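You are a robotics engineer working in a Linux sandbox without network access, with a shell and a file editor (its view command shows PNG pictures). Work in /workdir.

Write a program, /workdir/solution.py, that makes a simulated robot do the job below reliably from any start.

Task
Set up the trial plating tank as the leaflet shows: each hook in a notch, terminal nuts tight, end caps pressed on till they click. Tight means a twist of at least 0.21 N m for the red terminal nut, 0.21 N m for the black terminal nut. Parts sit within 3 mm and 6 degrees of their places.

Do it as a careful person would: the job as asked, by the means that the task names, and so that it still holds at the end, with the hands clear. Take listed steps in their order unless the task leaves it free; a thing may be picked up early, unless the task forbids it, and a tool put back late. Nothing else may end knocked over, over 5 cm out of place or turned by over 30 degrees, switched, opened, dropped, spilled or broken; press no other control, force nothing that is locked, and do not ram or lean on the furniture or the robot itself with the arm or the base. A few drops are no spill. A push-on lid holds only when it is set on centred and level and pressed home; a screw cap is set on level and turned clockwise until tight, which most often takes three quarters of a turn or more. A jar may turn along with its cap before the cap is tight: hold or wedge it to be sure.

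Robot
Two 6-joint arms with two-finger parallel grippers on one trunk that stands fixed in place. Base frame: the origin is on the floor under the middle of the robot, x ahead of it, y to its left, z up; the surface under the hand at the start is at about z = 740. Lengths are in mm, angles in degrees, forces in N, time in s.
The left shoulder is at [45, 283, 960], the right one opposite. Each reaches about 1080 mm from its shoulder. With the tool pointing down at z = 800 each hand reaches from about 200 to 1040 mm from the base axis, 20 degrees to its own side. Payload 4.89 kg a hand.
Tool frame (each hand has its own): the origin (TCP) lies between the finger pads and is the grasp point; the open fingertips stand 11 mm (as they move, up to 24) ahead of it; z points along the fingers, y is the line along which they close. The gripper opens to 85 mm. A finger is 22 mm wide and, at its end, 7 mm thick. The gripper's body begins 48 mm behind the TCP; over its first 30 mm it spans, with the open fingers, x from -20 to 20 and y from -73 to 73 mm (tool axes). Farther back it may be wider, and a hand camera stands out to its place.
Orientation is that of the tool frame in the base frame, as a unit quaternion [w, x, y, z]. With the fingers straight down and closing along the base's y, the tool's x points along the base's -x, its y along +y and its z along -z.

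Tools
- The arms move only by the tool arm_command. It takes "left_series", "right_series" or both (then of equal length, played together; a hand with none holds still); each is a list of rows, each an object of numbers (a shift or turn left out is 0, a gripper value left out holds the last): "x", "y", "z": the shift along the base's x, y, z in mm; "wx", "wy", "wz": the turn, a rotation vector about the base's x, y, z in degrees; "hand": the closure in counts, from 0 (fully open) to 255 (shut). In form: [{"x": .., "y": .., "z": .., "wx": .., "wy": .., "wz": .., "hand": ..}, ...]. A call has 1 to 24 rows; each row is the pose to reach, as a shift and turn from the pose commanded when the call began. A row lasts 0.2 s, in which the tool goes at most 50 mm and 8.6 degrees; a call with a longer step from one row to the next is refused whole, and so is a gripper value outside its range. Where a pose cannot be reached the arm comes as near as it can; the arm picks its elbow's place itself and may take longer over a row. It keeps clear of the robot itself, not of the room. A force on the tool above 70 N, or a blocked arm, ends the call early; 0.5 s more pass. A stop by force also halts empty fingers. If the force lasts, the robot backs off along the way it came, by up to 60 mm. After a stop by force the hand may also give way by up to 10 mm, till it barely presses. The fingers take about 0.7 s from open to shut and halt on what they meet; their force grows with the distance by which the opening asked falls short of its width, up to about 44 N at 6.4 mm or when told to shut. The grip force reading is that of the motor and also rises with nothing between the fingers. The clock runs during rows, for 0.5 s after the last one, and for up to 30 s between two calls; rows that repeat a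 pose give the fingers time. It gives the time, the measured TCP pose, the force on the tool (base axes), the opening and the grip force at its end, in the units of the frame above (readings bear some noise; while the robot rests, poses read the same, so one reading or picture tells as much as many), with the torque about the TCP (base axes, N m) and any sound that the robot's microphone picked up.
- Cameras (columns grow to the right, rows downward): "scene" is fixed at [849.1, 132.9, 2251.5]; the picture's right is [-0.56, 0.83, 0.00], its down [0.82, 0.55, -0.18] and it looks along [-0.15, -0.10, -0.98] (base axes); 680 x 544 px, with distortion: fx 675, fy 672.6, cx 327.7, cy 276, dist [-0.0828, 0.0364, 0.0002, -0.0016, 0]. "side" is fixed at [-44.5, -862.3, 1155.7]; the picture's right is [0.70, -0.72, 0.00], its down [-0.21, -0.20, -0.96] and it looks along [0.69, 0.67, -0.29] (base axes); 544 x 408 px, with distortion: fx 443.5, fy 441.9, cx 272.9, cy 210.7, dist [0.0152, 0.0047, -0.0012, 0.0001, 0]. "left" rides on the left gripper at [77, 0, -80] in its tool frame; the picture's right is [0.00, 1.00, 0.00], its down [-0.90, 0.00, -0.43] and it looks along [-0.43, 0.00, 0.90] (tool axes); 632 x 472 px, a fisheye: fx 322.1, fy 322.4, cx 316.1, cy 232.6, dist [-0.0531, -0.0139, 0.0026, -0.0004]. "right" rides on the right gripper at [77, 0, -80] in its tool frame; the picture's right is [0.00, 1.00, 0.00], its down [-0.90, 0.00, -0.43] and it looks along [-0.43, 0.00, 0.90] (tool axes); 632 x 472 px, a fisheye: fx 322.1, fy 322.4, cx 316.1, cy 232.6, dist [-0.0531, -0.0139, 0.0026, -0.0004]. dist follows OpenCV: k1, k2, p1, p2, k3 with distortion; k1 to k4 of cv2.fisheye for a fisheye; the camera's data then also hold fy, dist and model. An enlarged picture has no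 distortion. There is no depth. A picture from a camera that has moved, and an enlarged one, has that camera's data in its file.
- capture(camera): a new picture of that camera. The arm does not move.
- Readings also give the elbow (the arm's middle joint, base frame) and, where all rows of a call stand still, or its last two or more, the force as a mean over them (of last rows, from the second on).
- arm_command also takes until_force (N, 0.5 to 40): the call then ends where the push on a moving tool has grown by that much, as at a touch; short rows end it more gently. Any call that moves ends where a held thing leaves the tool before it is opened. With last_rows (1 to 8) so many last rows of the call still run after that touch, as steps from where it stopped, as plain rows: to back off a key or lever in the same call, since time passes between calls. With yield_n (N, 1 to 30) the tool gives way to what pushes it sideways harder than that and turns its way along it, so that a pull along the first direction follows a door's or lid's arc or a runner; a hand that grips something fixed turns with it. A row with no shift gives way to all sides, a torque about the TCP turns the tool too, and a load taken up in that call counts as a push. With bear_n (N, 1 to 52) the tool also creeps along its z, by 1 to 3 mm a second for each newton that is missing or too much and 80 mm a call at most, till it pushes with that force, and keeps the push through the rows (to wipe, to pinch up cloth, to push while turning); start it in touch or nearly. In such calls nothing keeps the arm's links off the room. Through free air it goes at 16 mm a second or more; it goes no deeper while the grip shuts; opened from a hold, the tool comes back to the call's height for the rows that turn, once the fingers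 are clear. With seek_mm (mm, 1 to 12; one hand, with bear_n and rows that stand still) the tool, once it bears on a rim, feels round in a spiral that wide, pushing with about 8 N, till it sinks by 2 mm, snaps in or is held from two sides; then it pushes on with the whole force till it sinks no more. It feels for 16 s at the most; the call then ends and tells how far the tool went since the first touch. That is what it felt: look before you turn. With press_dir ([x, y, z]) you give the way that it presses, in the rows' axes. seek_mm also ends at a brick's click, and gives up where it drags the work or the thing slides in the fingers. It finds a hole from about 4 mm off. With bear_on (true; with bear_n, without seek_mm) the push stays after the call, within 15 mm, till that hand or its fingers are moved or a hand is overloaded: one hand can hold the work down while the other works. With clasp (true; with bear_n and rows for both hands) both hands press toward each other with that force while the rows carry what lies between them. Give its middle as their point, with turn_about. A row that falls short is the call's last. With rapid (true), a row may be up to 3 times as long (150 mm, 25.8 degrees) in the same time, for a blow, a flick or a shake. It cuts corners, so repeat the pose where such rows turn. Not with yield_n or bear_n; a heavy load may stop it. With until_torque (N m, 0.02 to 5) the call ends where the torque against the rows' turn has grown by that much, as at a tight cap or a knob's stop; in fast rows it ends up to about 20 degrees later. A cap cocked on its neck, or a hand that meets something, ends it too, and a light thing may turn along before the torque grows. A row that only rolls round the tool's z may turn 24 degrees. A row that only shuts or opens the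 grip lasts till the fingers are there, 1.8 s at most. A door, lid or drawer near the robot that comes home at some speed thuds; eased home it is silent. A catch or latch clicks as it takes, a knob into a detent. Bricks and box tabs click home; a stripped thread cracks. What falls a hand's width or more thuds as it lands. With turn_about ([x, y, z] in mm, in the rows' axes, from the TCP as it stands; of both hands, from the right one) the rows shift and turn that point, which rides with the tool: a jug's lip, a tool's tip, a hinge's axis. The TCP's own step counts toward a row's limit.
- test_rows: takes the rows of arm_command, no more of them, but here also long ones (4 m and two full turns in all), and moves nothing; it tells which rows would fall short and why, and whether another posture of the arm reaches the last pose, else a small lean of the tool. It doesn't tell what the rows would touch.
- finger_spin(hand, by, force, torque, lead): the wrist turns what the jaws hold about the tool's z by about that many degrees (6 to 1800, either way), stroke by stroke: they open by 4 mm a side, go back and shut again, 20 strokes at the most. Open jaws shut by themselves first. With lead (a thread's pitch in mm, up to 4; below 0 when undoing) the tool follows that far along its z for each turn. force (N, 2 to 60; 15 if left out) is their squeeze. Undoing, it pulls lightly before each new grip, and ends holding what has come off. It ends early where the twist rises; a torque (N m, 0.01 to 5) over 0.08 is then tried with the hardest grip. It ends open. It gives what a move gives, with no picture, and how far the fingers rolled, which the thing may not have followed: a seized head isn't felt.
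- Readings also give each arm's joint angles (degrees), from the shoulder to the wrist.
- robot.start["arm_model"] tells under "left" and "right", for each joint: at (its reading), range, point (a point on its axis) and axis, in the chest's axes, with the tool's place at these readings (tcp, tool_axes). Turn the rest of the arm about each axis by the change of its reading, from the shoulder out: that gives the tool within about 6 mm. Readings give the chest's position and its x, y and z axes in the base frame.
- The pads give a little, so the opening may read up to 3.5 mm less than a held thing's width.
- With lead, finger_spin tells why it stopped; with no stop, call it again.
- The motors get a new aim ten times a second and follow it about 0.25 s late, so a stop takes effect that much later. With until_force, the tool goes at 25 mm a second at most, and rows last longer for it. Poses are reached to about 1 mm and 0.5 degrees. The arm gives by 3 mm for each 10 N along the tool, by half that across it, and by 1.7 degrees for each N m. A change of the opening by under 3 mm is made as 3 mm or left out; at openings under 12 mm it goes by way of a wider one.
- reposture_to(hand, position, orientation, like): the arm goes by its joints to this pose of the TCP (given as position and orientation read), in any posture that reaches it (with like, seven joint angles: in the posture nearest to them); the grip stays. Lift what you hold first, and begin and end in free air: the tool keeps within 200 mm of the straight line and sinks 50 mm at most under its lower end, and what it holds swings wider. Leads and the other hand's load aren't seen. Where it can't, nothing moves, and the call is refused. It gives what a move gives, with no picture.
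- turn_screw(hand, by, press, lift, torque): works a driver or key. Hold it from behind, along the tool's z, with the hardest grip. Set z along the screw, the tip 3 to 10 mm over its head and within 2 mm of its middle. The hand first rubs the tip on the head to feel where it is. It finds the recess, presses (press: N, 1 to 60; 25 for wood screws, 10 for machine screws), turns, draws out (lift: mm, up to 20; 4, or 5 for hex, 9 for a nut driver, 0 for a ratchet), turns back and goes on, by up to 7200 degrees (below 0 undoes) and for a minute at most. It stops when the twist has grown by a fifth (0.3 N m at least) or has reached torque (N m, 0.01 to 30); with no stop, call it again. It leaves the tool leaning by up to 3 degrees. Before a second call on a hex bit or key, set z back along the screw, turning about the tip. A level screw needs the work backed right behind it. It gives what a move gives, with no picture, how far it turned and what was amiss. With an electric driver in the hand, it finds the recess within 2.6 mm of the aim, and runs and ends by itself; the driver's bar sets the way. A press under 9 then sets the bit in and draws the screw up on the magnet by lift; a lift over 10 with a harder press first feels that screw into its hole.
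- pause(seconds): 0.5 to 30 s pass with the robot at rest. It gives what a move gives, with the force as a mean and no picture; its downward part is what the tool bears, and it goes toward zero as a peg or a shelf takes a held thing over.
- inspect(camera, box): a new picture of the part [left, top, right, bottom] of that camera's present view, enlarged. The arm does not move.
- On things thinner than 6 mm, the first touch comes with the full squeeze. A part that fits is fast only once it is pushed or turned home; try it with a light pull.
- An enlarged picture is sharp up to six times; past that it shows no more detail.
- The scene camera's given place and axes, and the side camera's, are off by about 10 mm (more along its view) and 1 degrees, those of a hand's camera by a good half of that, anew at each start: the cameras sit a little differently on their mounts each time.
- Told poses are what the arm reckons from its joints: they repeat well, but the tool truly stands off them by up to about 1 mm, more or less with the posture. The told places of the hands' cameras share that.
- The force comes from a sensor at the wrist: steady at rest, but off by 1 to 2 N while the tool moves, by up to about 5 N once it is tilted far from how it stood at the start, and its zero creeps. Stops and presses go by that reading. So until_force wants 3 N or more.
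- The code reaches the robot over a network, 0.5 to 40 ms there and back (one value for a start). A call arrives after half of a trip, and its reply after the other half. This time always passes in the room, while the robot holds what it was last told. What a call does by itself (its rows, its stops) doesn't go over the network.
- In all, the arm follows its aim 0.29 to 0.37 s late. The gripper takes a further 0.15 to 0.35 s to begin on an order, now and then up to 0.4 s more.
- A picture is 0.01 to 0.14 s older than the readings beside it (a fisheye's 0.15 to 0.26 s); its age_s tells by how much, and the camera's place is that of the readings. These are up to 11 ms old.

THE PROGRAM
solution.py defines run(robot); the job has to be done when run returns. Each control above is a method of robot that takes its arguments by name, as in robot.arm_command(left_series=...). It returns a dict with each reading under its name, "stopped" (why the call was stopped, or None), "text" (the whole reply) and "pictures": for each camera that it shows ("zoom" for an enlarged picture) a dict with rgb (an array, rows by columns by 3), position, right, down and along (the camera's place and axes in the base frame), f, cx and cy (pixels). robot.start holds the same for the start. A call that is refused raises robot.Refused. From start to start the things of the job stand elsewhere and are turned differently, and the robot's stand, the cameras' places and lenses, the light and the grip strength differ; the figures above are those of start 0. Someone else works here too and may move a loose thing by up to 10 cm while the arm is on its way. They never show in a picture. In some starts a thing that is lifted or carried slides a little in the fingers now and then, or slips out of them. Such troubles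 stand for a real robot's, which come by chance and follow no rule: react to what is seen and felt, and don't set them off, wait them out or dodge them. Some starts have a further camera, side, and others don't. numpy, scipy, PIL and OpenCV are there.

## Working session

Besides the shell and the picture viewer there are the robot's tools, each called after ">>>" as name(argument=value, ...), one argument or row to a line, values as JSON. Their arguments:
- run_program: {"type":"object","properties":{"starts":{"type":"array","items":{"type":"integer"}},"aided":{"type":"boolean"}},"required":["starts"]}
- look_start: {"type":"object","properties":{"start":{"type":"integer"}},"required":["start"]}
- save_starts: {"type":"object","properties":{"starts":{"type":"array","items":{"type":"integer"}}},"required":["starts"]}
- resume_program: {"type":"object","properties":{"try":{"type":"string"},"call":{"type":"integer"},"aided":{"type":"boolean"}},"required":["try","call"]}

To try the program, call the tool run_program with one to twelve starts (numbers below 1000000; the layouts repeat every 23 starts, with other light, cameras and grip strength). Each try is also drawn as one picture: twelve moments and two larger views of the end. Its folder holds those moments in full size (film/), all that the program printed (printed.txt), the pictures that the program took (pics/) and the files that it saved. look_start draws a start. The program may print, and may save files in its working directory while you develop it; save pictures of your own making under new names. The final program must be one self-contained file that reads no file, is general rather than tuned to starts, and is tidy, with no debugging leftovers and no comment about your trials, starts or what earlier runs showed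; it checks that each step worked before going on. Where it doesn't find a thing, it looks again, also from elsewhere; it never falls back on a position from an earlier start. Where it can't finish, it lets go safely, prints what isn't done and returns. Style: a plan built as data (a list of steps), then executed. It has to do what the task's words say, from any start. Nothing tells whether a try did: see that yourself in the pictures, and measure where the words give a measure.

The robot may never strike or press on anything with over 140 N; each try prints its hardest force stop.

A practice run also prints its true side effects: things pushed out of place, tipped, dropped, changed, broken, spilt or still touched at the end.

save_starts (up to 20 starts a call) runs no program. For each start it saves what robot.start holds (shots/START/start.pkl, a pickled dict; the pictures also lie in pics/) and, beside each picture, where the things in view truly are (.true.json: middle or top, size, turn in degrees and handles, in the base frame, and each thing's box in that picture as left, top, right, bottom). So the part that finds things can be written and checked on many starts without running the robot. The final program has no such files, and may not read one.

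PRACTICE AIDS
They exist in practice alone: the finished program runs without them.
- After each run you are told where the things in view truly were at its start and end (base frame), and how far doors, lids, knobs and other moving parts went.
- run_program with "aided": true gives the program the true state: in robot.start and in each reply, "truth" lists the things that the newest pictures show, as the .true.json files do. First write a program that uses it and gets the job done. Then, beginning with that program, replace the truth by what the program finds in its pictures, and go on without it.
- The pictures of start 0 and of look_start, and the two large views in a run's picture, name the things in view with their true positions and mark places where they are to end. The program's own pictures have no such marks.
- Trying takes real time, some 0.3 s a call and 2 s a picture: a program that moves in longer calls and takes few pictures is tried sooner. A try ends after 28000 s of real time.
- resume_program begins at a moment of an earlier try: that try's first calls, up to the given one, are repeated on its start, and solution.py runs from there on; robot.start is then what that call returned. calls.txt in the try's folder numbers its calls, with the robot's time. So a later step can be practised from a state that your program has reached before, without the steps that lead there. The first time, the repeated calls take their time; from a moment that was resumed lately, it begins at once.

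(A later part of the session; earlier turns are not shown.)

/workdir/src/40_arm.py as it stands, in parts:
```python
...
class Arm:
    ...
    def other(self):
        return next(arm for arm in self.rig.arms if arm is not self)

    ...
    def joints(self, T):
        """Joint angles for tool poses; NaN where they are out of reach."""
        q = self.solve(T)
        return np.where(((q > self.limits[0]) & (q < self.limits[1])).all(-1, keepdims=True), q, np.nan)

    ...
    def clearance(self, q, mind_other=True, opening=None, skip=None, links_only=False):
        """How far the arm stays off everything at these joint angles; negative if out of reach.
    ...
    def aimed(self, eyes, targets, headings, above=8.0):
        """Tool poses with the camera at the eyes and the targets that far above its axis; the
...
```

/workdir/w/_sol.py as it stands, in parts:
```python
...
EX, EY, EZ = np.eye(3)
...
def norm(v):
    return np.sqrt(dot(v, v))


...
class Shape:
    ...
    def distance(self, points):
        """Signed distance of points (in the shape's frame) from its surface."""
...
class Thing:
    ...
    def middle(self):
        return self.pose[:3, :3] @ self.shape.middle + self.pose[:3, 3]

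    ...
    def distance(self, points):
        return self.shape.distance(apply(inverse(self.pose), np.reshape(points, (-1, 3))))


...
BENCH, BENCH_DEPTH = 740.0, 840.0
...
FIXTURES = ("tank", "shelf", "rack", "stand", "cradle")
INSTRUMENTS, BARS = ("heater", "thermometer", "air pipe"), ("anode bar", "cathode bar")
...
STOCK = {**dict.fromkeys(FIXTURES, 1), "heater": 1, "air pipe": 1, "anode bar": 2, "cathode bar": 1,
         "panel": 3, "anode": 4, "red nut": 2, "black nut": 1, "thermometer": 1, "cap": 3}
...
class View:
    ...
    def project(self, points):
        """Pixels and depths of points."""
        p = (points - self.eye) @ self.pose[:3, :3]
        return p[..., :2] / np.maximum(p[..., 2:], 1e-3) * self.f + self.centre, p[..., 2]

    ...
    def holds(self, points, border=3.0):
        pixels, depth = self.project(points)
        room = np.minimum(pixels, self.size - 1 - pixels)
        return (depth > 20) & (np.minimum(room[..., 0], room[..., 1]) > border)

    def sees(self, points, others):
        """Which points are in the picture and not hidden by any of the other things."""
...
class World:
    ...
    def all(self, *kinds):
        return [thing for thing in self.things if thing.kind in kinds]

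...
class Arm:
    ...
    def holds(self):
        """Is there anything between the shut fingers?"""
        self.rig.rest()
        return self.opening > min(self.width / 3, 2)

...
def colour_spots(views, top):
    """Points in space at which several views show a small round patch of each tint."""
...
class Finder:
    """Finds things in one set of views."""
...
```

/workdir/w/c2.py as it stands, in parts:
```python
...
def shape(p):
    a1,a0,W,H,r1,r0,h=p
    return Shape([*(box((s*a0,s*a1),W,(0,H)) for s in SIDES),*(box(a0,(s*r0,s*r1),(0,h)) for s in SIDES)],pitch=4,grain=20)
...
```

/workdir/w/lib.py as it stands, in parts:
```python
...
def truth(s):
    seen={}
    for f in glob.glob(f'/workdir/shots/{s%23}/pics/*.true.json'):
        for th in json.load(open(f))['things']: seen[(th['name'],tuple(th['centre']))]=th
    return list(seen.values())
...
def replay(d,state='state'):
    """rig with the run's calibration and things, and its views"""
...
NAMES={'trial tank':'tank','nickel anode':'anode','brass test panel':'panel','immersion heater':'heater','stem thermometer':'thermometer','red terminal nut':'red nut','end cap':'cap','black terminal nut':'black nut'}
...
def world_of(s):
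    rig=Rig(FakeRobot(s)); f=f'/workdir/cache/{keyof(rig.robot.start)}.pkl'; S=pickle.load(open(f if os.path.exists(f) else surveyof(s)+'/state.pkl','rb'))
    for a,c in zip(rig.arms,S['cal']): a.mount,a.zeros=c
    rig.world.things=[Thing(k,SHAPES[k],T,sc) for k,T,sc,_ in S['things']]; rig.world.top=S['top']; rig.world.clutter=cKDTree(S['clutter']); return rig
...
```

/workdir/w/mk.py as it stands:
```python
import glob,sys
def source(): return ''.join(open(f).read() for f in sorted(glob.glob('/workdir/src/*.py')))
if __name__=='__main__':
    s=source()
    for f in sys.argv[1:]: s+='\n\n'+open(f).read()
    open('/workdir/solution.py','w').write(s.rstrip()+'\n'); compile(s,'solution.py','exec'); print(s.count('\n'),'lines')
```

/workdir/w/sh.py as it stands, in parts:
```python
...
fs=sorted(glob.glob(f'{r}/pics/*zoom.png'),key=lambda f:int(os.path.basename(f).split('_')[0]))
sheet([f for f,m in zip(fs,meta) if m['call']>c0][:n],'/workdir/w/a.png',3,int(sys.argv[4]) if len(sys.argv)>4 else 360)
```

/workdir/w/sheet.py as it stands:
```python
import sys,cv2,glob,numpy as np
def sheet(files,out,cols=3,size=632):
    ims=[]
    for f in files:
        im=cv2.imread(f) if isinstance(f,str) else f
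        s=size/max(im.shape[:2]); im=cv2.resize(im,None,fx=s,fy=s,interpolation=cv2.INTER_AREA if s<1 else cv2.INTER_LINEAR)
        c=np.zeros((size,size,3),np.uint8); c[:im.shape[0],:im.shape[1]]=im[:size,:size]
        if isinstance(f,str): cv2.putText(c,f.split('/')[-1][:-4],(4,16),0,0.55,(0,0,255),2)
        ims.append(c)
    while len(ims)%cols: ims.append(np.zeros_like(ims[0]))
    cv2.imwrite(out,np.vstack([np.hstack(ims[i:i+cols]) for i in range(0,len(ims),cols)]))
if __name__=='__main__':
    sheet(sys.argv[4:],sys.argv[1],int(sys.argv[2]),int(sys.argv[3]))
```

```bash
cd /workdir && export OMP_NUM_THREADS=1 OPENBLAS_NUM_THREADS=1 && cat > w/t2.py <<'E'
from lib import *
d='/workdir/runs/024_start54'
rig,V=replay(d,'survey'); W=rig.world
print({k:len(v) for k,v in V.items()})
th=[t for t in truth(54) if 'thermo' in t['name']]; print(th[0]['centre'],th[0]['tilt'])
P=np.array([[432,390,742.],[432,390,850]])
tiles=[]
for i,v in enumerate(V['all']):
    if v.holds(P,0).all():
        px=v.project(P)[0]; c=px.mean(0); h=int(max(np.abs(px[0]-px[1]).max()/2*1.3,0.6*40*v.f/norm(v.eye-P.mean(0))*1.5))
        im=cv2.getRectSubPix(v.rgb[:,:,::-1].copy(),(2*h,2*h),tuple(map(float,c))); im=cv2.resize(im,(260,260),interpolation=cv2.INTER_CUBIC)
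        cv2.putText(im,f"{i} {v.meta['tag']} c{v.meta['call']}",(3,14),0,0.45,(0,0,255),1); tiles.append(im)
print(len(tiles)); tiles=tiles[:18]
while len(tiles)%6: tiles.append(tiles[0]*0)
cv2.imwrite('/workdir/w/a.png',np.vstack([np.hstack(tiles[k:k+6]) for k in range(0,len(tiles),6)]))
E
python3 w/t2.py; cat src/50_lines.py
```

```text
{'over': 152, 'close': 437, 'all': 589}
[432.0, 390.0, 796.0] 180
13
# ---------------------------------------------------------------------------------------------
# Calibrating the hand cameras, and raising edges to lines in space
# ---------------------------------------------------------------------------------------------

def landmarks(view):
    """Pixels and descriptors of features, taken from the picture as if seen from straight above."""
    ray = view.rays(view.size / 2)
    spot = view.eye + ray * (BENCH + 40 - view.eye[2]) / ray[2]
    pitch = 0.8 * norm(spot - view.eye) / view.f
    plane = np.array([[0, pitch, spot[0] - 450 * pitch], [pitch, 0, spot[1] - 450 * pitch], [0, 0, spot[2]]])
    lens = np.array([[view.f, 0, view.centre[0]], [0, view.f, view.centre[1]], [0, 0, 1]])
    warp = lens @ view.pose[:3, :3].T @ (plane - np.outer(view.eye, EZ))
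    grey = cv2.cvtColor(view.rgb, cv2.COLOR_RGB2GRAY)
    inside = np.zeros_like(grey)
    inside[6:-36, 6:-6] = 255
    flags = cv2.INTER_LINEAR | cv2.WARP_INVERSE_MAP
    flat = cv2.warpPerspective(grey, warp, (900, 900), flags=flags, borderMode=cv2.BORDER_REPLICATE)
    sift = cv2.SIFT_create(contrastThreshold=0.012, enable_precise_upscale=True)
    found = sift.detect(flat, cv2.warpPerspective(inside, warp, (900, 900), flags=flags))
    upright = {k.pt: cv2.KeyPoint(*k.pt, k.size, 0, k.response, k.octave) for k in found if k.size < 14}
    if len(upright) < 3:
        return np.zeros((0, 2)), np.zeros((0, 128))
    found, words = sift.compute(flat, list(upright.values()))
    pixels = cv2.perspectiveTransform(np.array([k.pt for k in found])[None], warp)[0]
    return pixels, np.sqrt(words / (words.sum(1, keepdims=True) + 1e-6))


def common_landmarks(views):
    """Pairs of view numbers, and the two sight lines (camera frames) of a feature that both show."""
    marks = [landmarks(view) for view in views]
    pairs, sights = [], []
    for i, j in itertools.combinations([k for k in range(len(views)) if len(marks[k][0])], 2):
        a, b, base = views[i].rays(marks[i][0]), views[j].rays(marks[j][0]), views[j].eye - views[i].eye
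        alike = marks[i][1] @ marks[j][1].T * (np.abs(unit(cross(a, base)) @ b.T) < 0.04)
        partner, (second, best) = alike.argmax(1), np.sort(alike, 1)[:, -2:].T
        for k in np.nonzero((alike.argmax(0)[partner] == np.arange(len(a))) & (best > 0.9)
                            & (1 - best < 0.55 * (1 - second)))[0]:
            u, v = a[k], b[partner[k]]
            ranges = np.linalg.lstsq(np.c_[u, -v], base, rcond=None)[0]
            if ranges.min() > 100 and -30 < views[i].eye[2] + ranges[0] * u[2] - BENCH < 500 and u @ v < 0.995:
                pairs.append((i, j))
                sights.append((u @ views[i].pose[:3, :3], v @ views[j].pose[:3, :3]))
    return np.array(pairs), np.array(sights)


def calibrate(arms, views):
    """Find each camera's true mount and each joint's true zero: features must meet in space."""
    pairs, sights = common_landmarks(views)
    if len(pairs) < 100:
        raise Setback("too few features to calibrate the cameras")
    told, hands = np.array([view.told for view in views]), np.array([view.hand for view in views])
    spreads = np.array([6] * 3 + [0.015] * 3 + [0.07] * 6)

    def misses(x):
        cameras = np.empty_like(told)
        for arm, values in zip(arms, x.reshape(2, 12) * spreads):
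            arm.mount, arm.zeros = nudged(MOUNT, values[:6], MOUNT[:3, 3]), values[6:]
            cameras[hands == arm.name] = arm.corrected(told[hands == arm.name]) @ arm.mount
        T = cameras[pairs]
        rays, base = (T[..., :3, :3] @ sights[..., None])[..., 0], T[:, 1, :3, 3] - T[:, 0, :3, 3]
        normals = cross(rays, base[:, None])
        return 520 * (normals[:, 0] * rays[:, 1]).sum(1) / norm(normals.reshape(-1, 6))

    x = np.zeros(24)
    for scale in (8, 4, 2, 1, 0.6, 0.4, 0.4, 0.4, 0.4):
        miss = misses(x)
        J = np.stack([(misses(x + step * 1e-3) - miss) / 1e-3 for step in np.eye(24)], 1)
        weight = 1 / (1 + (miss / scale) ** 2) ** 2 / max(scale, 0.5) ** 2
        x -= np.linalg.solve(J.T @ (J * weight[:, None]) + np.eye(24), J.T @ (weight * miss) + x)
    if np.median(np.abs(misses(x))) > 1.5:
        raise Setback("the cameras' pictures do not agree")
    for view in views:
        arms[HANDS.index(view.hand)].place(view)


def segments(view):
    """Sight lines to both ends of each straight edge in a picture."""
    lab = cv2.cvtColor(cv2.GaussianBlur(view.rgb, (0, 0), 0.6), cv2.COLOR_RGB2LAB)
    finder = cv2.createLineSegmentDetector(cv2.LSD_REFINE_STD, 1.0, 0.6, 0.9)
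    taken, kept = np.zeros(lab.shape[:2], np.uint8), [np.zeros((0, 2, 2))]
    for channel in (lab[..., 0], lab[..., 2]):
        found = finder.detect(channel)[0]
        ends = np.zeros((0, 2, 2)) if found is None else found.reshape(-1, 2, 2)
        ends = ends[norm(ends[:, 1] - ends[:, 0]) > 9]
        along = np.clip(np.linspace(ends[:, 0], ends[:, 1], 9).round().astype(int), 0, view.size - 1)
        kept.append(ends[taken[along[..., 1], along[..., 0]].mean(0) < 0.6])
        cv2.polylines(taken, list(ends.round().astype(np.int32)), False, 1, 3)
    return view.rays(np.concatenate(kept))


def raise_lines(views, top, votes=2.3):
    """Lines in space (ends) and their weights, from the edges on which enough views agree."""
    rays = [segments(view).astype(np.float32) for view in views]
    normals = [unit(cross(r[:, 0], r[:, 1])).astype(np.float32) for r in rays]
    centres = np.array([view.eye + view.rays(view.size / 2) * (view.eye[2] - top) for view in views])
    lines, weights = [], []
    for i, view in enumerate(views):
        guesses = [np.zeros((0, 6))]
        for j, other in enumerate(views):
            base = (other.eye - view.eye).astype(np.float32)
            if norm(base) < 25 or norm(centres[i] - centres[j]) > 430:
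                continue
            ends = rays[i].transpose(1, 0, 2)
            slopes = ends @ normals[j].T
            with np.errstate(divide="ignore", invalid="ignore"):
                ranges = (normals[j] @ base) / slopes
                height = float(view.eye[2] - top) + ranges * ends[..., 2:]
            p, q = np.nonzero(((ranges > 80) & (height > -8) & (height < 400)).all(0)
                              & (np.abs(normals[i] @ normals[j].T) < 0.992))
            seen, run = ranges[:, p, q, None] * ends[:, p] - base, rays[j][:, 1] - rays[j][:, 0]
            run /= dot(run, run)[:, None]
            at = dot(seen, run[q]) / norm(seen) - dot(rays[j][:, 0], run)[q]
            low, high = at.min(0), at.max(0)
            length, shared = high - low, np.minimum(high, 1) - np.maximum(low, 0)
            keep = (shared > 0.5 * np.minimum(length, 1)) & (shared > 0.2 * np.maximum(length, 1))
            p, q = p[keep], q[keep]
            guesses.append(np.column_stack([p, np.full(len(p), j), ranges[:, p, q].T, slopes[:, p, q].T]))
        guesses = np.concatenate(guesses).astype(np.float32)
        guesses = guesses[np.argsort(guesses[:, 0], kind="stable")]
        for group in np.split(guesses, np.nonzero(np.diff(guesses[:, 0]))[0] + 1):
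            if len(group) < votes:
                continue
            ranges, slopes = group[:, 2:4], group[:, 4:]
            near, far = ((ranges[:, k, None] - ranges[:, k]) * slopes[:, k] / 0.9 for k in (0, 1))
            agree = np.maximum(0, 1 - np.maximum(near * near, far * far))
            score = np.maximum.reduceat(agree, np.r_[0, np.nonzero(np.diff(group[:, 1]))[0] + 1], axis=1).sum(1)
            if score.max() >= votes:
                trust = agree[score.argmax()][:, None] * slopes ** 2
                lines.append(view.eye + ((trust * ranges).sum(0) / trust.sum(0))[:, None] * rays[i][int(group[0, 0])])
                weights.append(score.max())
    return merged(np.array(lines).reshape(-1, 2, 3), np.array(weights))


def merged(lines, weights):
    """One line for each bundle of lines that run together."""
    lengths, ways = norm(lines[:, 1] - lines[:, 0]), unit(lines[:, 1] - lines[:, 0])
    left, result = np.ones(len(lines), bool), []
    for k in np.argsort(-weights * np.sqrt(lengths)):
        if left[k]:
            near = np.nonzero(left & (np.abs(ways @ ways[k]) > 0.99))[0]
            at = (lines[near] - lines[k, 0]) @ ways[k]
            off = norm(lines[near] - lines[k, 0] - at[..., None] * ways[k]).max(1)
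            bundle = (off < 1.6) & (at.max(1) > 1) & (at.min(1) < lengths[k] - 1)
            left[near[bundle]] = False
            span = np.percentile(at[bundle].min(1), 20), np.percentile(at[bundle].max(1), 80)
            result.append(np.r_[(lines[k, 0] + np.outer(span, ways[k])).ravel(), weights[k] * np.sqrt(bundle.sum())])
    result = np.array(result).reshape(-1, 7)
    return result[:, :6].reshape(-1, 2, 3), result[:, 6]


def along_lines(lines, pitch):
    """Points along lines, and the number of the line of each."""
    counts = np.maximum(1, np.round(norm(lines[:, 1] - lines[:, 0]) / pitch)).astype(int)
    whose = np.repeat(np.arange(len(lines)), counts)
    share = (np.arange(len(whose)) - np.repeat(np.cumsum(counts) - counts, counts) + 0.5) / counts[whose]
    return lines[whose, 0] + share[:, None] * (lines[whose, 1] - lines[whose, 0]), whose
```

View /workdir/w/a.png

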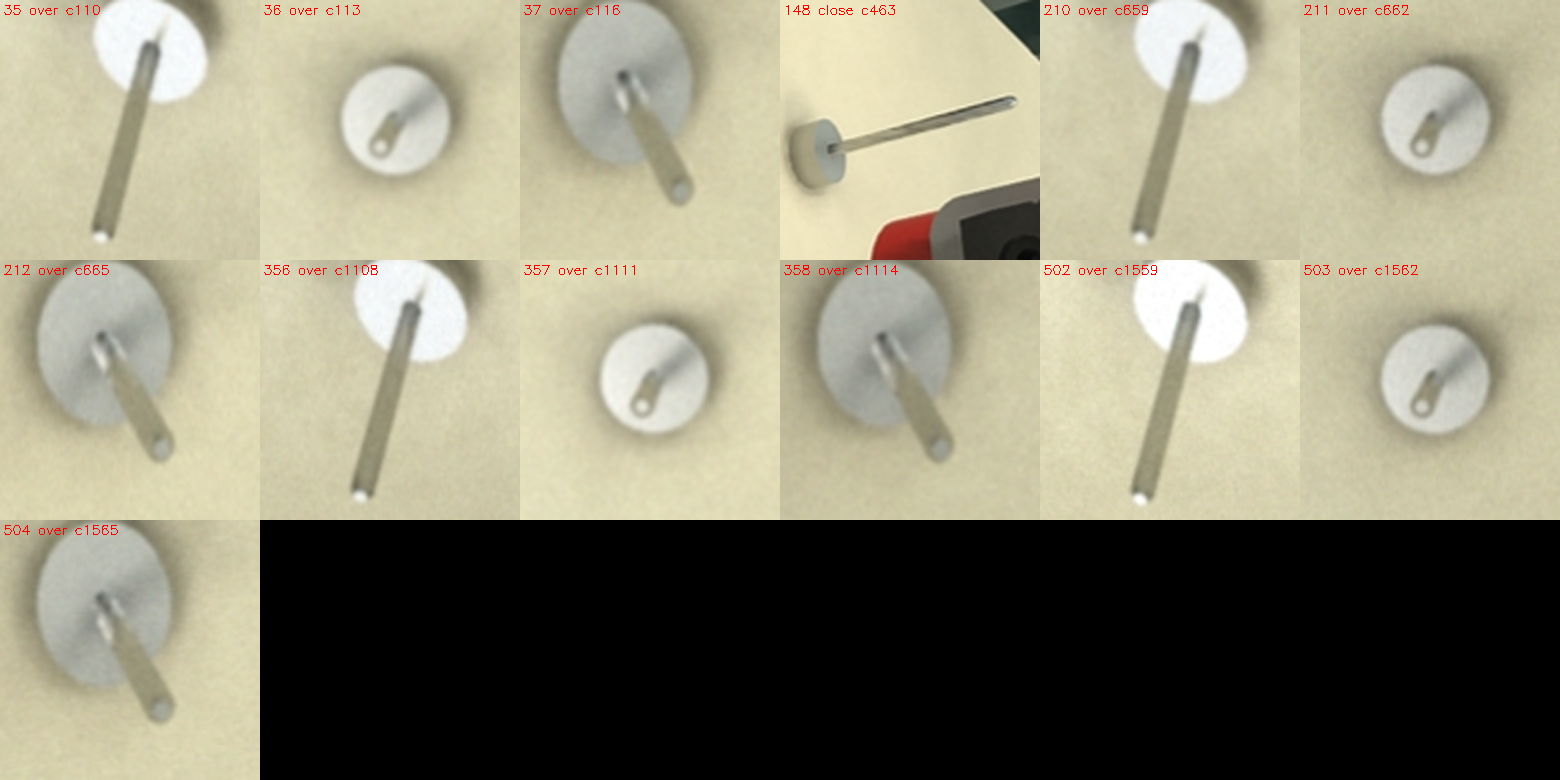

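```bash
cd /workdir && export OMP_NUM_THREADS=1 OPENBLAS_NUM_THREADS=1 && cat > w/t3.py <<'E'
from lib import *
d='/workdir/runs/024_start54'
rig,V=replay(d,'survey'); W=rig.world
views=V['over'][:38]
x,y=np.meshgrid(np.arange(1100,200,-10),np.arange(700,-850,-10),indexing='ij'); P=np.c_[x.ravel(),y.ravel(),np.full(x.size,770.)]
n=sum(v.sees(P,[]) for v in views).reshape(x.shape)
im=cv2.resize(cv2.applyColorMap(np.uint8(np.clip(n*25,0,255)),cv2.COLORMAP_TURBO),None,fx=10,fy=10,interpolation=cv2.INTER_NEAREST)
low=[]
for s in range(23):
    for t in truth(s):
        k=NAMES.get(t['name'],t['name'])
        if k in STOCK and k not in FIXTURES:
            c=t['centre']; cv2.circle(im,(int(700-c[1]),int(1100-c[0])),4,(255,255,255) if k in INSTRUMENTS+BARS else (0,0,0),-1)
            m=sum(v.sees(np.array([[c[0],c[1],770.]]),[])[0] for v in views)
            if m<=4: low.append((s,k,c,int(m)))
for i in range(0,x.shape[0],5):
    for j in range(0,x.shape[1],5): cv2.putText(im,str(n[i,j]),(j*10,i*10+10),0,0.35,(0,0,0),1)
cv2.imwrite('/workdir/w/a.png',im); print(low)
F=Finder(W,views)
sp=colour_spots(views,W.top)
for tint in sp:
    print(tint,[(p.round(),round(s,1)) for p,s in sp[tint] if norm(p[:2]-(432,390))<40])
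E
python3 w/t3.py
```

```text
[(8, 'thermometer', [432.0, 390.0, 796.0], 4)]
red []
dark []
pale [(array([422., 394., 751.]), np.float64(22.3)), (array([443., 387., 751.]), np.float64(14.6))]
bright [(array([422., 392., 751.]), np.float64(35.3)), (array([443., 388., 751.]), np.float64(28.4))]
```

View /workdir/w/a.png

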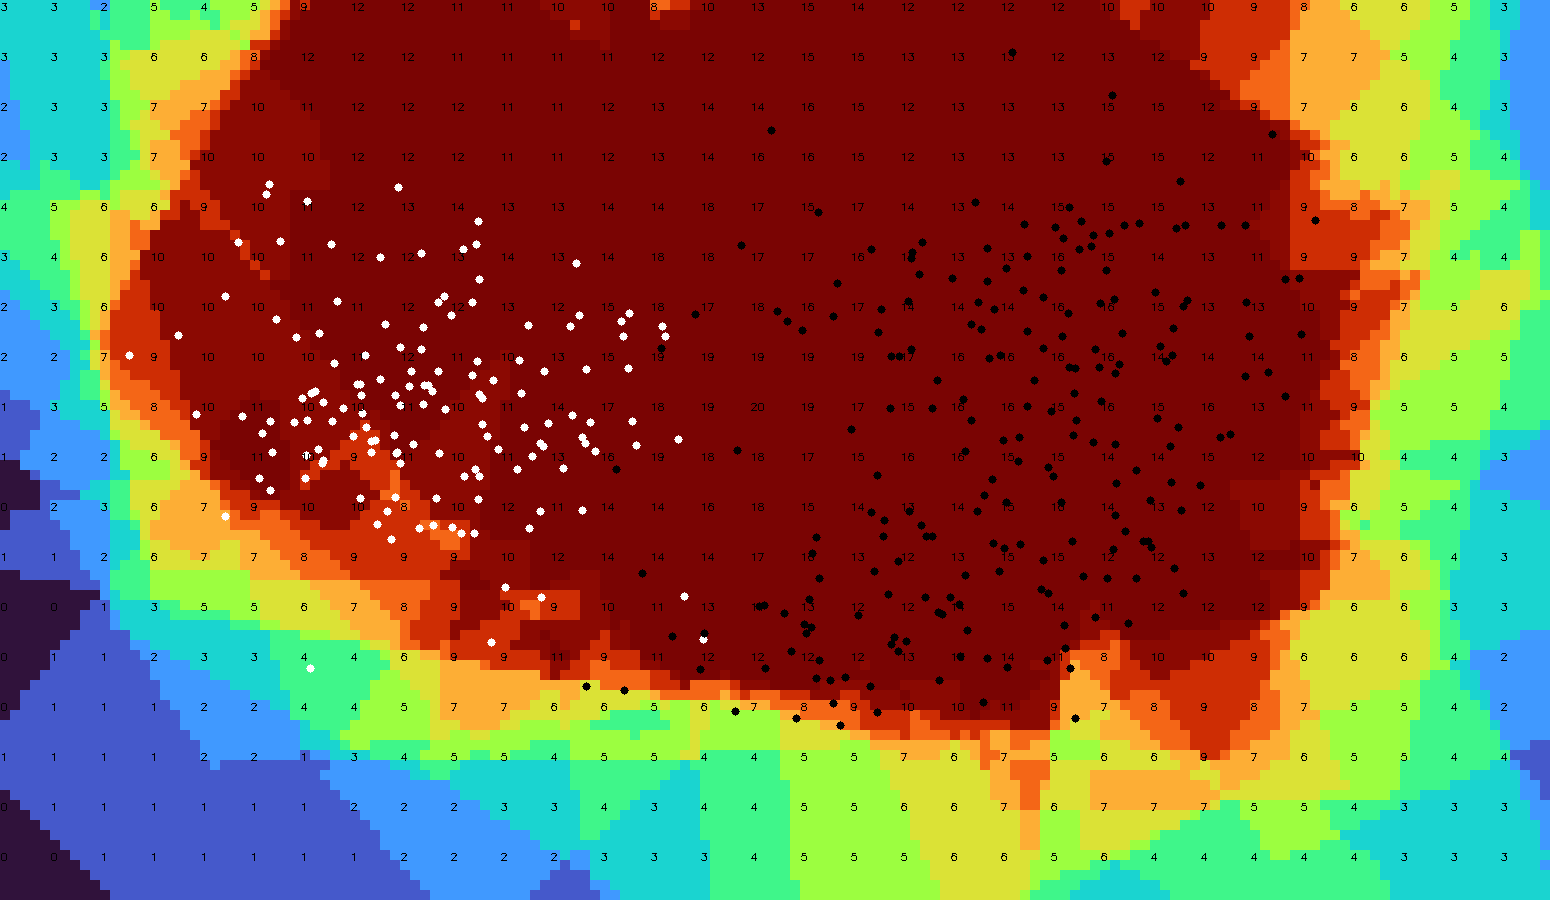

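```bash
cd /workdir && sed -n 95,175p src/20_fit.py; cat w/ed.py; cat w/x1.py; sed -n 1,200p w/trace.py
```

```text
    seen = view.sees(apply(T, points), others)
    return points[seen], tangents[seen]


def nudged(T, step, pivot):
    R = Rotation.from_rotvec(step[3:]).as_matrix()
    return pose(R, pivot + step[:3] - R @ pivot) @ T


FREE = (20, 20, 20, 30, 30, 30)
STANDING = (20, 20, 1, 0.01, 0.01, 30)


def fit(shape, T, views, others=(), reaches=(2, 1, 0.5), slack=FREE, axes=np.eye(3), pivot=None, thin=1):
    """Pull a shape's pose onto the edges in the views. slack is how far it may stray along and
    about the axes. Gives the pose and, for each view and end of the shape, the amount of edge
    found and of edge looked for."""
    pivot = apply(T, shape.middle) if pivot is None else pivot
    basis = np.kron(np.eye(2), axes)
    prior = basis @ np.diag(1 / np.r_[slack[:3], np.radians(slack[3:])] ** 2) @ basis.T
    strayed, tally = np.zeros(6), np.zeros((len(views), 2, 2))
    for stage, reach in enumerate(reaches):
        if stage % 2 == 0:
            edges = [visible_edges(shape, T, view, others, thin) for view in views]
        for _ in range(2):
            terms = {i: edge_terms(view, apply(T, points), tangents @ T[:3, :3].T, pivot, reach)
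                     for i, (view, (points, tangents)) in enumerate(zip(views, edges)) if len(points) > 2}
            if not terms:
                return T, tally
            offset, worth, J = (np.concatenate(column) for column in zip(*terms.values()))
            step = np.zeros(6)
            for _ in range(3):
                weight = worth / (1 + ((offset - J @ step) / (0.7 * reach)) ** 2) / (4 * reach ** 2)
                step = np.linalg.solve(J.T @ (J * weight[:, None]) + prior, J.T @ (weight * offset) - prior @ strayed)
            T, strayed = nudged(T, step, pivot + strayed[:3]), strayed + step
    for i, (_, worth, _) in terms.items():
        upper = edges[i][0][:, 2] > shape.neck
        tally[i] = [(worth[end].sum() * thin, end.sum() * thin) for end in (~upper, upper)]
    return T, tally


def glance(points, tangents, poses, view, reach):
    """For each of many poses, how much edge a view shows at these points of a shape; NaN if out of it."""
    places, ways = apply(poses, points), tangents @ np.swapaxes(poses[:, :3, :3], 1, 2)
    inside, found = np.nonzero(view.holds(places).all(1))[0], np.full(len(poses), np.nan)
    for k in np.array_split(inside, len(inside) * len(points) // 20000 + 1) if len(inside) and len(points) else ():
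        worth = edge_terms(view, places[k].reshape(-1, 3), ways[k].reshape(-1, 3), 0, reach)[1]
        found[k] = worth.reshape(len(k), -1).mean(1)
    return found


def slid(shape, T, views, others):
    """The pose, slid over the bench to where its edges meet those of the views best."""
    steps = np.arange(-12, 13, 3)
    poses = moved(T, np.array([(x, y, 0) for x in steps for y in steps if np.hypot(x, y) < 13]))
    thin = max(1, len(shape.points) // 50)
    found = [glance(*visible_edges(shape, T, view, others, thin), poses, view, 1.2) for view in views]
    return poses[np.nansum(found, 0).argmax()]


def rolled(kind, T, views, others):
    """The pose of a part; for the heater, rolled till its pins lie on edges of the views."""
    if kind != "heater":
        return T
    poses, found = T @ turn(EZ, np.arange(-90, 90, 3)), np.zeros(60)
    for (k, guess), view in itertools.product(enumerate(poses), views):
        points, tangents = visible_edges(SHAPES["pins"], guess, view, [*others, Thing(kind, SHAPES[kind], guess)])
        if len(points):
            found[k] += edge_terms(view, apply(guess, points), tangents @ guess[:3, :3].T, 0, 0.4)[1].sum()
    return poses[found.argmax()] if found.max() > 0 else T


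def support(tally):
    """One figure for how well the edges of a fit were found: about 0.6 if true, under 0.3 if false."""
    found, sought = tally.sum(0).T
    whole = found.sum() / (sought.sum() + 25)
    return float(min(whole, 1.4 * ((found + 25 * whole) / (sought + 25)).min()))


def sub(f,a,b,n=1):
    f='/workdir/src/'+f+'.py'; s=open(f).read(); assert s.count(a)==n,(f,s.count(a),a); open(f,'w').write(s.replace(a,b))

_survey=Scout.survey
def _cached(self):
    import os
    rig=self.rig; f='/workdir/cache/%s.pkl'%_key(rig.robot.start); _RIG[:]=[rig]
    if os.path.exists(f):
        S=_pickle.load(open(f,'rb'))
        for a,c in zip(rig.arms,S['cal']): a.mount,a.zeros=c
        rig.world.things=[Thing(k,SHAPES[k],T,sc) for k,T,sc,_ in S['things']]; rig.world.top=S['top']; rig.world.clutter=cKDTree(S['clutter'])
    else:
        _survey(self); dump(rig,f[:-4])
    dump(rig,'survey'); trace('missing',str(self.missing()))
Scout.survey=_cached
_run=run
def run(robot):
    try: _run(robot)
    except Exception: trace(_tb.format_exc()); print(_tb.format_exc()[-400:])
    dump(_RIG[0]); print(int(_time.time()-_T0),int(_time.process_time()),_CALLS[0],len(_LOG['views'])); trace('END')
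# ---- dev tracing (never in the final program)
import json as _json, time as _time, pickle as _pickle, traceback as _tb
_LOG=dict(views=[]); _OUT=open('trace.txt','w'); _T0=_time.time(); _RIG=[]; _DEPTH=[0]; _TAG=['over']; _CALLS=[0]
def _fmt(v):
    if isinstance(v,Thing): return '<%s %s z%s s%.2f>'%(v.kind,np.round(v.middle).astype(int).tolist() if v.pose is not None else '',np.round(v.pose[:3,2],2).tolist(),v.score)
    if isinstance(v,Move): return _desc(v)
    if isinstance(v,Arm): return v.name
    if isinstance(v,np.ndarray): return str(np.round(v[:3,3],1).tolist()) if v.shape==(4,4) else str(np.round(v,2).tolist()) if v.size<7 else 'arr'
    if isinstance(v,(list,tuple)): return '['+' '.join(map(_fmt,v))+']' if len(v)<8 and not any(isinstance(x,View) for x in v) else 'n%d'%len(v)
    if isinstance(v,(float,np.floating)): return '%.2f'%v
    if isinstance(v,(str,int,bool,np.bool_,type(None))): return str(v)
    return getattr(v,'label',type(v).__name__)
def trace(*a):
    _OUT.write('%4d c%d %s%s\n'%(_RIG[0].readings['time_s'] if _RIG else 0,_CALLS[0],' '*_DEPTH[0],' '.join(map(_fmt,a)))); _OUT.flush()
def _wrap(cls,name,before=True):
    f=getattr(cls,name)
    def g(self,*a,**k):
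        if before: trace('>',name,*a)
        _DEPTH[0]+=1
        try: r=f(self,*a,**k)
        except Setback as e: _DEPTH[0]-=1; trace('!',name,str(e)); raise
        _DEPTH[0]-=1
        if r is not None and (before or len(r)): trace('=',name,r)
        return r
    setattr(cls,name,g)
_pic=Arm.picture
def _picture(self,*a,**k):
    v=_pic(self,*a,**k); _CALLS[0]+=1
    _LOG['views'].append(dict(hand=self.name,tag='over' if not a else 'close',pos=self.reading('position').tolist(),opening=self.opening,call=_CALLS[0])); return v
Arm.picture=_picture
_call=Rig.call
def _rcall(self,name,**k):
    if not _RIG: _RIG.append(self)
    r=_call(self,name,**k); _CALLS[0]+=1
    if r['stopped'] and 'until_force' not in k: trace('STOPPED',name,str(r['stopped']))
    return r
Rig.call=_rcall
def dump(rig,name='state'):
    _json.dump(_LOG,open('log.json','w'))
    _pickle.dump(dict(things=[(t.kind,t.pose,t.score,getattr(t.seat,'label',None)) for t in rig.world.things],top=rig.world.top,cal=[(a.mount,a.zeros) for a in rig.arms],clutter=None if rig.world.clutter is None else rig.world.clutter.data),open(name+'.pkl','wb'))
for _n in ('confirm','comb','search'): _wrap(Scout,_n)
_wrap(Finder,'find',False)

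def _desc(m):
    if not m.action: return 'NONE'
    h=m.hold; tip=h[:3,3]+h[:3,2]*finger_reach(m.width)
    return f"{m.action} {m.part.kind} {m.arm.name[0]} c{m.cost:.1f} w{m.width:.0f} tip{tip.round().astype(int).tolist()} rel{tilt_of(h):.0f} tilt{tilt_of(m.pose@h):.0f} at{m.pose[:3,3].round().astype(int).tolist()}"+(f" drop{m.drop}" if m.drop else '')+(' narrow' if m.gape<GAPE else '')
_NOTES=[0]
def note(view,items):
    im=view.rgb[:,:,::-1].copy()
    for k,(shape,T) in enumerate(items):
        p,_=visible_edges(shape,T,view)
        for q in view.project(apply(T,p))[0]: cv2.circle(im,tuple((q*16).astype(int)),14,[(255,0,255),(0,255,0)][k%2],-1,cv2.LINE_AA,4)
    _NOTES[0]+=1; cv2.imwrite('n%03d_c%d.jpg'%(_NOTES[0],_CALLS[0]),im); trace('note',_NOTES[0])
def _key(start): return '%d_%d_%d'%(start['left_position'][0]*10,start['right_position'][1]*10,start['pictures']['scene']['position'][0]*10)
def surveyed(robot):
    import os
    rig=Rig(robot); scout=Scout(rig); f='/workdir/cache/%s.pkl'%_key(robot.start); _RIG.append(rig)
    if os.path.exists(f):
        S=_pickle.load(open(f,'rb'))
        for a,c in zip(rig.arms,S['cal']): a.mount,a.zeros=c
        rig.world.things=[Thing(k,SHAPES[k],T,sc) for k,T,sc,_ in S['things']]; rig.world.top=S['top']; rig.world.clutter=cKDTree(S['clutter'])
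    else:
        scout.survey(); dump(rig,f[:-4])
    dump(rig,'survey')
    return rig,scout
for _n in ('pick','hand_over','put_down','seat','slide','look_again'): _wrap(Worker,_n)
_wrap(Scout,'relocate'); _wrap(Inspector,'review')
_SUP=[]; _support=support
def support(t): v=_support(t); _SUP.append(v); return v
def _d(A,B): D=inverse(A)@B; return np.r_[D[:3,3],rotvec(D[:3,:3])].round(1)
def _notes(views,items):
    ims=[]
    for view in views[:4]:
        im=view.rgb[:,:,::-1].copy()
        for k,(shape,T) in enumerate(items):
            p,_=visible_edges(shape,T,view)
            for q in view.project(apply(T,p))[0]: cv2.circle(im,tuple((q*16).astype(int)),14,[(255,0,255),(0,255,0)][k%2],-1,cv2.LINE_AA,4)
        ims.append(cv2.copyMakeBorder(im,0,max(0,700-im.shape[0]),0,0,0)[:700])
    _NOTES[0]+=1; cv2.imwrite('n%03d_c%d.jpg'%(_NOTES[0],_CALLS[0]),np.hstack(ims)); return 'n%d'%_NOTES[0]
def _spy(cls,name,report,pre=lambda *a,**k:None):
    f=getattr(cls,name)
    def g(self,*a,**k):
        n=len(_SUP); before=pre(*a,**k); r=f(self,*a,**k); trace(name,*report(self,r,before,_SUP[n:],*a,**k)); return r
    setattr(cls,name,g)
_LASTV=[]
_pic2=Arm.picture
def _picture2(self,*a,**k): v=_pic2(self,*a,**k); _LASTV[:]=[v]; return v
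Arm.picture=_picture2
_spy(Inspector,'sight',lambda s,r,b,u,arm,part:(r,u[0],_d(b,part.pose)[:3],_notes(_LASTV,[(part.shape,part.pose)])),lambda arm,part:part.pose)
_spy(Inspector,'unshifted',lambda s,r,b,u,arm:(r,u[0],arm.opening,_notes(_LASTV,[(arm.held.shape,arm.load.pose)])))
_spy(Inspector,'gauge',lambda s,r,b,u,arm,views,*g:(len(views),u[0],max(u),_d(b,arm.load.pose),_notes(views,[(arm.held.shape,arm.load.pose)])),lambda arm,*a:arm.load.pose)
_spy(Inspector,'align',lambda s,r,b,u,views,base,spot:(u[0],None if r is None else (apply(r,spot)-spot)[:2].round(1),[(v.eye-e)[:2].round(1) for v,e in zip(views[1:2],b[1:])]),lambda views,*a:[v.eye.copy() for v in views])
_sits=Inspector.sits; _LASTS=[]
def _sits2(self,T,step): _LASTS[:]=[T,_d(self.world.tank.pose@shift(*step.place),T)]; return _sits(self,T,step)
Inspector.sits=_sits2
_spy(Inspector,'shows_seated',lambda s,r,b,u,part,views:(r,u[-1],_LASTS[1] if _LASTS else '',_notes(views,[(part.shape,_LASTS[0] if _LASTS else part.pose)])),lambda *a:_LASTS.clear())
_spy(Worker,'lower',lambda s,r,b,u,arm,seat,step,drop:(r,arm.reading('ft_force').round(1)))
_spy(Worker,'tighten',lambda s,r,b,u,arm,seat,least:(_d(seat,arm.load.pose)[:3],))
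_rcall2=Rig.call
def _rcall3(self,name,**k):
    r=_rcall2(self,name,**k)
    if r.get('heard'): trace('HEARD',str(r['heard']))
    if 'until_force' in k and r['stopped'] and 'was asked' not in r['stopped']: trace('STOPPED',str(r['stopped']))
    if name=='finger_spin': trace('spin',r['fingers rolled'])
    return r
Rig.call=_rcall3
_SNAP=open('snaps.pkl','wb'); _SIG=[None]
def _td(t): return dict(kind=t.kind,pose=t.pose,score=t.score,seat=PLAN.index(t.seat) if t.seat else None,failed=list(t.failed),rests=t.rests,home=t.home)
_rcall4=Rig.call
def _rcall5(self,name,**k):
    r=_rcall4(self,name,**k)
    s=dict(call=_CALLS[0],name=name,opts={a:b for a,b in k.items() if 'series' not in a},readings={a:b for a,b in r.items() if a not in('pictures','text','truth')},arms=[(a.held and _td(a.held),a.grip,a.width,a.firm) for a in self.arms])
    sig=[(id(t),t.pose.tobytes(),id(t.seat),len(t.failed)) for t in self.world.things]
    if sig!=_SIG[0]: _SIG[0]=sig; s['things']=[_td(t) for t in self.world.things]
    _pickle.dump(s,_SNAP); _SNAP.flush(); return r
Rig.call=_rcall5
_cr=Arm.creep
def _creep(self,T,force,step=5.0):
    r=_cr(self,T,force,step)
    if self.rig.readings['stopped']: trace('touch',force,r)
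    return r
Arm.creep=_creep
_take=Worker.take
def _take2(self,move,T):
    sp=move.arm.spread
    def spread(o):
        sp(o)
        if o==0 and abs(move.arm.opening-move.width)>1.5: trace('shut',move.arm.opening)
    move.arm.spread=spread
    try: _take(self,move,T)
    finally: del move.arm.spread
Worker.take=_take2
_ml=Worker.mind_load
def _ml2(self):
    a=self.carrier
    if a and (not a.holds or abs(a.opening-a.width)>4): trace('LOAD',a,a.opening,a.width,a.load)
    _ml(self)
Worker.mind_load=_ml2
_do=Worker.do
def _do2(self,step): trace('STEP',PLAN.index(step)-2,step); _do(self,step); dump(self.rig)
Worker.do=_do2
```

```bash
cd /workdir && export OMP_NUM_THREADS=1 OPENBLAS_NUM_THREADS=1 && rm -rf src_ctx8 && cp -r src src_ctx8 && cat > w/t4.py <<'E'
from lib import *
rig=world_of(54); arm=[a for a in rig.arms if a.name=='left'][0]
for eye,spot,way in [((560,520,1220),(430,430),-120),((560,520,1220),(430,430),-100),((330,480,1200),(430,480),0),((330,500,1200),(380,560),20),((400,250,1200),(400,450),70),((440,600,1200),(350,520),-100),((560,380,1220),(450,330),-100),((330,250,1200),(360,400),60),((520,650,1220),(520,560),-20)]:
    T=arm.aimed(np.array(eye,float),np.array([*spot,BENCH]),way,17); q=arm.joints(T[None]); print(eye,spot,way,q.round(), np.minimum(q-arm.limits[0],arm.limits[1]-q).min().round(), arm.clearance(q,False) if np.isfinite(q).all() else '')
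def burdens(world, part):
    lifted = part.skin + np.outer((3, 6, 9, 12), EZ)[:, None]
    gaps = {other: other.distance(part.skin).min() for other in world.loose if other is not part}
    return [other for other, gap in gaps.items() if gap < 4 and other.distance(lifted).min() < min(gap, 0) - 0.7]
for s in range(23):
    W=world_of(s).world
    print(s,[(p.kind,p.middle.round().astype(int).tolist(),[(o.kind,round(float(o.distance(p.skin).min()),1)) for o in burdens(W,p)]) for p in W.loose if burdens(W,p)])
E
python3 w/t4.py; sed -n 1,354p src/40_arm.py | sed -n '150,354p'
```

```text
(560, 520, 1220) (430, 430) -120 [[ -20.   -2.   89.   75.   92. -143.]] 26.0 [30.]
(560, 520, 1220) (430, 430) -100 [[ -18.    2.   85.   73.   93. -122.]] 47.0 [30.]
(330, 480, 1200) (430, 480) 0 [[-33. -24. 112.  90.  88. -33.]] 46.0 [30.]
(330, 500, 1200) (380, 560) 20 [[-38. -21. 110.  90.  94. -15.]] 48.0 [30.]
(400, 250, 1200) (400, 450) 70 [[  0. -17. 105.  86. 105.  73.]] 53.0 [30.]
(440, 600, 1200) (350, 520) -100 [[ -34.  -15.  104.   80.   95. -137.]] 32.0 [30.]
(560, 380, 1220) (450, 330) -100 [[  -1.    3.   85.   77.   93. -106.]] 61.0 [30.]
(330, 250, 1200) (360, 400) 60 [[ -2. -26. 112.  86. 100.  61.]] 46.0 [30.]
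(520, 650, 1220) (520, 560) -20 [[-34.  13.  74.  76.  89. -59.]] 60.0 [30.]
0 []
1 [('panel', [523, -407, 751], [('anode', 2.5)])]
2 []
3 [('anode', [540, -198, 745], [('anode', 1.3)]), ('anode', [739, -465, 745], [('anode', 1.0)])]
4 []
5 []
6 []
7 []
8 []
9 []
10 []
11 []
12 [('anode', [788, -368, 753], [('panel', 0.9)])]
13 []
14 []
15 []
16 []
17 []
18 [('red nut', [545, -372, 752], [('anode', 1.1)])]
19 [('anode', [880, -614, 744], [('anode', 0.7)])]
20 [('cap', [563, -183, 750], [('panel', -0.5)])]
21 [('panel', [398, -284, 744], [('panel', -1.6)])]
22 []
            centres, radii = self.frames(q[valid])[1:] if links_only else self.balls(q[valid], opening, skip is None)
            gap = np.minimum(self.rig.world.clearance(centres, radii, skip or ()), (centres[:, 9:, 0] - radii[9:] - 90).min(1))
            if mind_other:
                gap = np.minimum(gap, self.off_other(centres, radii))
            result[valid] = gap
        return result

    def off_other(self, centres, radii):
        """How far sets of balls stay off the other arm."""
        others, sizes = self.other.balls(self.other.solve(np.array([self.other.pose, *self.other.claims])))
        apart = np.min([(cdist(centres.reshape(-1, 3), one) - sizes).min(1) for one in others], 0)
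        return (apart.reshape(len(centres), -1) - radii).min(1)

    # --- moves

    def command(self, rows, **options):
        reply = self.rig.call("arm_command", **{f"{self.name}_series": rows}, **options)
        return reply["stopped"]

    def follow(self, poses, **options):
        """Go through the poses, a row each. Tells why the arm stopped early, if it did."""
        for first in range(0, len(poses), 24):
            here = self.pose
            rows = [dict(zip(("x", "y", "z", "wx", "wy", "wz"),
                             np.r_[T[:3, 3] - here[:3, 3], rotvec(T[:3, :3] @ here[:3, :3].T)].tolist()))
                    for T in poses[first:first + 24]]
            stopped = self.command(rows, **options)
            if stopped:
                return stopped
        return None

    def miss(self, T):
        return differ(T, self.pose)

    def glide(self, poses):
        stopped = self.follow(poses)
        if stopped or max(self.miss(poses[-1])) > 6:
            raise Setback(f"the {self.name} arm did not get there ({stopped})")

    def line(self, T, step=30.0):
        self.glide(between(self.pose, T, step, 7))

    def feel(self, poses, force):
        """Go slowly through the poses until the tool meets something. Gives what is left of the way."""
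        stopped = self.follow(poses, until_force=force)
        if stopped and "was asked" not in stopped:
            raise Setback(f"the {self.name} arm was {stopped}")
        return self.miss(poses[-1])[0]

    def creep(self, T, force, step=5.0):
        return self.feel(between(self.pose, T, step, 2), force)

    def relax(self):
        """Give way till the tool no longer pushes."""
        self.command([{}] * 6, yield_n=3)

    def back_off(self):
        self.creep(self.pose @ shift(z=-STAND_OFF), 12)

    def settle(self, T, within=0.3):
        """Take out what is left of the way to T."""
        for _ in range(3):
            distance, angle = self.miss(T)
            if distance < within and angle < within / 2:
                return
            self.line(T)

    def sweep(self, a, b, step=15.0):
        """Joint angles from a to b, so close that no part of the tool goes much over step at a time."""
        q = np.linspace(a, b, 12)
        T = self.frames(q)[0]
        turns = norm(rotvec(T[1:, :3, :3] @ np.swapaxes(T[:-1, :3, :3], 1, 2)))
        count = np.maximum(norm(np.diff(T[:, :3, 3], axis=0)), 5.5 * turns).max() * 11 / step
        return np.linspace(a, b, int(count) + 2)[1:]

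    def round_tank(self, T):
        """The tool, turned as at T, at places that put the held part round the tank and over its height."""
        if not self.held:
            return []
        places = apply(self.rig.world.tank.pose, [(x, y, 0) for x in (-190, 0, 190) for y in (-180, -20, 140) if x or y != -20])
        part = Thing(self.held.kind, self.held.shape, T @ self.grip)
        places[:, 2] = part.middle[2] + max(0, self.rig.world.top + POST_TOP + 45 - part.skin[:, 2].min())
        return moved(T, places - part.middle)

    def roadmap(self, goal, ends, margin):
        """Free joint angles, the two ends first, and the cost of going from each to each. A held
        part had better stay over the open bench."""
        random, spots = self.rig.random, [pose(DOWN, (x, y * self.side, 1130)) for x in (400, 550) for y in (-500, -250, 0)]
        for T in (self.pose, goal):
            spots += [moved(T, (-back, 0, up)) for up in (0, 40, 100, 200) for back in (0, 100) if up or back]
            spots += [moved(T, (-200, 0, 300)), T @ shift(z=-50), T @ shift(z=-130), *self.round_tank(T)]
            spots += list(moved(T, random.normal((0, 0, 30), 35, (30 * (margin < 6), 3))))
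        nodes = np.vstack([self.joints(np.array(spots)), ends.mean(0) + random.normal(0, 30, (40, 6)),
                           *(end + random.normal(0, 12, (10, 6)) for end in ends)])
        nodes = nodes[((nodes > self.limits[0]) & (nodes < self.limits[1])).all(1)]
        nodes = np.vstack([ends, nodes[self.clearance(nodes) > margin]])
        cost = cdist(*[nodes * (1, 1, 1, 0.6, 0.6, 0.4)] * 2) + 3
        if self.held:
            middles = self.frames(np.linspace(nodes[:, None], nodes, 8))[0] @ self.grip @ shift(*self.held.shape.middle)
            cost *= 1 + 5 * self.rig.world.perilous(middles[..., :3, 3]).mean(0)
        return nodes, cost

    def route(self, goal):
        """Joint angles to pass on a free way to the goal: the shortest path through a lazily tested roadmap."""
        ends = np.array([self.angles, self.joints(goal)])
        if not np.isfinite(ends).all():
            raise Setback(f"the {self.name} arm cannot reach that")
        for margin in np.minimum((20, 8, 5, 3), self.clearance(ends).min()) - 1.5:
            (nodes, cost), free = self.roadmap(goal, ends, margin), set()
            for _ in range(200):
                length, before = dijkstra(cost, indices=0, return_predecessors=True)
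                if not np.isfinite(length[1]):
                    break
                path = [1]
                while path[0]:
                    path.insert(0, before[path[0]])
                for a, b in zip(path, path[1:]):
                    if (a, b) not in free and self.clearance(self.sweep(nodes[a], nodes[b])).min() < margin:
                        cost[a, b] = cost[b, a] = np.inf
                        break
                    free.add((a, b))
                else:
                    return nodes[path]
        raise Setback(f"no free way for the {self.name} arm")

    def travel(self, goal):
        """Go to a pose round whatever is in the way; the other arm makes room if its hand is empty."""
        if not self.other.held and self.crowds(goal):
            self.other.park()
        self.go_by(self.route(goal))

    def go_by(self, path):
        legs = [self.sweep(a, b, 32 if self.held else 42) for a, b in zip(path, path[1:])]
        self.glide(self.frames(np.vstack([np.vstack([leg, leg[-1:]]) for leg in legs])[:-1])[0])

    def crowds(self, goal):
        return self.reaches(goal) and self.off_other(*self.balls(self.sweep(self.angles, self.joints(goal), 60))).min() < 120

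    @property
    def parked(self):
        return max(self.miss(self.home)) < 10

    def park(self):
        """Get out of the way, if there is a free way to do so."""
        if not self.parked:
            with suppress(Setback):
                self.go_by(self.route(self.home))

    def spread(self, opening):
        self.command([{"hand": float(np.round(np.interp(opening, *COUNTS)))}])

    # --- pictures

    def picture(self, points=None, margin=10.0, window=(150, 130, 482, 136)):
        """An enlarged picture round the points, or else of a wide window that leaves the fingers out."""
        if points is not None:
            p = apply(inverse(self.pose @ self.mount), points)
            off_axis = np.arctan2(norm(p[:, :2]), p[:, 2])[:, None]
            bent = off_axis * np.polyval([*self.lens["dist"][::-1], 1], off_axis ** 2)
            pixels = unit(p[:, :2]) * bent * self.lens["f"] + (self.lens["cx"], self.lens["cy"])
            middle, half = (pixels.max(0) + pixels.min(0)) / 2, np.maximum(np.ptp(pixels, axis=0) / 2 + margin, 50)
            half = np.minimum(half, 190)
            middle = np.clip(middle, half, np.array([631, 471]) - half)
            window = [*(middle - half), *(middle + half)]
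        self.rig.rest()
        picture = self.rig.robot.inspect(camera=self.name, box=[int(v) for v in window])["pictures"]["zoom"]
        axes = frame(picture["along"], picture["right"])
        view = View(picture, self.name, pose(axes @ MOUNT[:3, :3].T, self.reading("position")))
        view.blinds = [self.hand, self.other.hand]
        self.place(view)
        return view

    def place(self, view):
        view.blinds[0].pose = self.corrected(view.told)
        view.pose = view.blinds[0].pose @ self.mount

    def aimed(self, eyes, targets, headings, above=8.0):
        """Tool poses with the camera at the eyes and the targets that far above its axis; the
        tops of the pictures lie away from the headings."""
        down = bearing(headings) + 0.5 * EZ
        along = unit(targets - eyes)
        camera = pose(frame(along, cross(down, along)), eyes) @ turn(EX, -above)
        return camera @ inverse(self.mount)


class Rig:
    def __init__(self, robot):
        self.robot, self.readings, self.rested, self.heard = robot, robot.start, True, ""
        self.world, self.random = World(), np.random.default_rng(0)
        self.arms = [Arm(self, name) for name in HANDS]

    def call(self, name, **arguments):
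        try:
            self.readings = getattr(self.robot, name)(**arguments)
        except self.robot.Refused as refusal:
            raise Setback(f"{name} was refused: {refusal}") from None
        self.rested, self.heard = name == "pause", self.heard + str(self.readings.get("heard") or "")
        return self.readings

    def rest(self):
        """Let the arms come to a standstill, so that a picture and its readings agree."""
        if not self.rested:
            self.call("pause", seconds=0.5)
```

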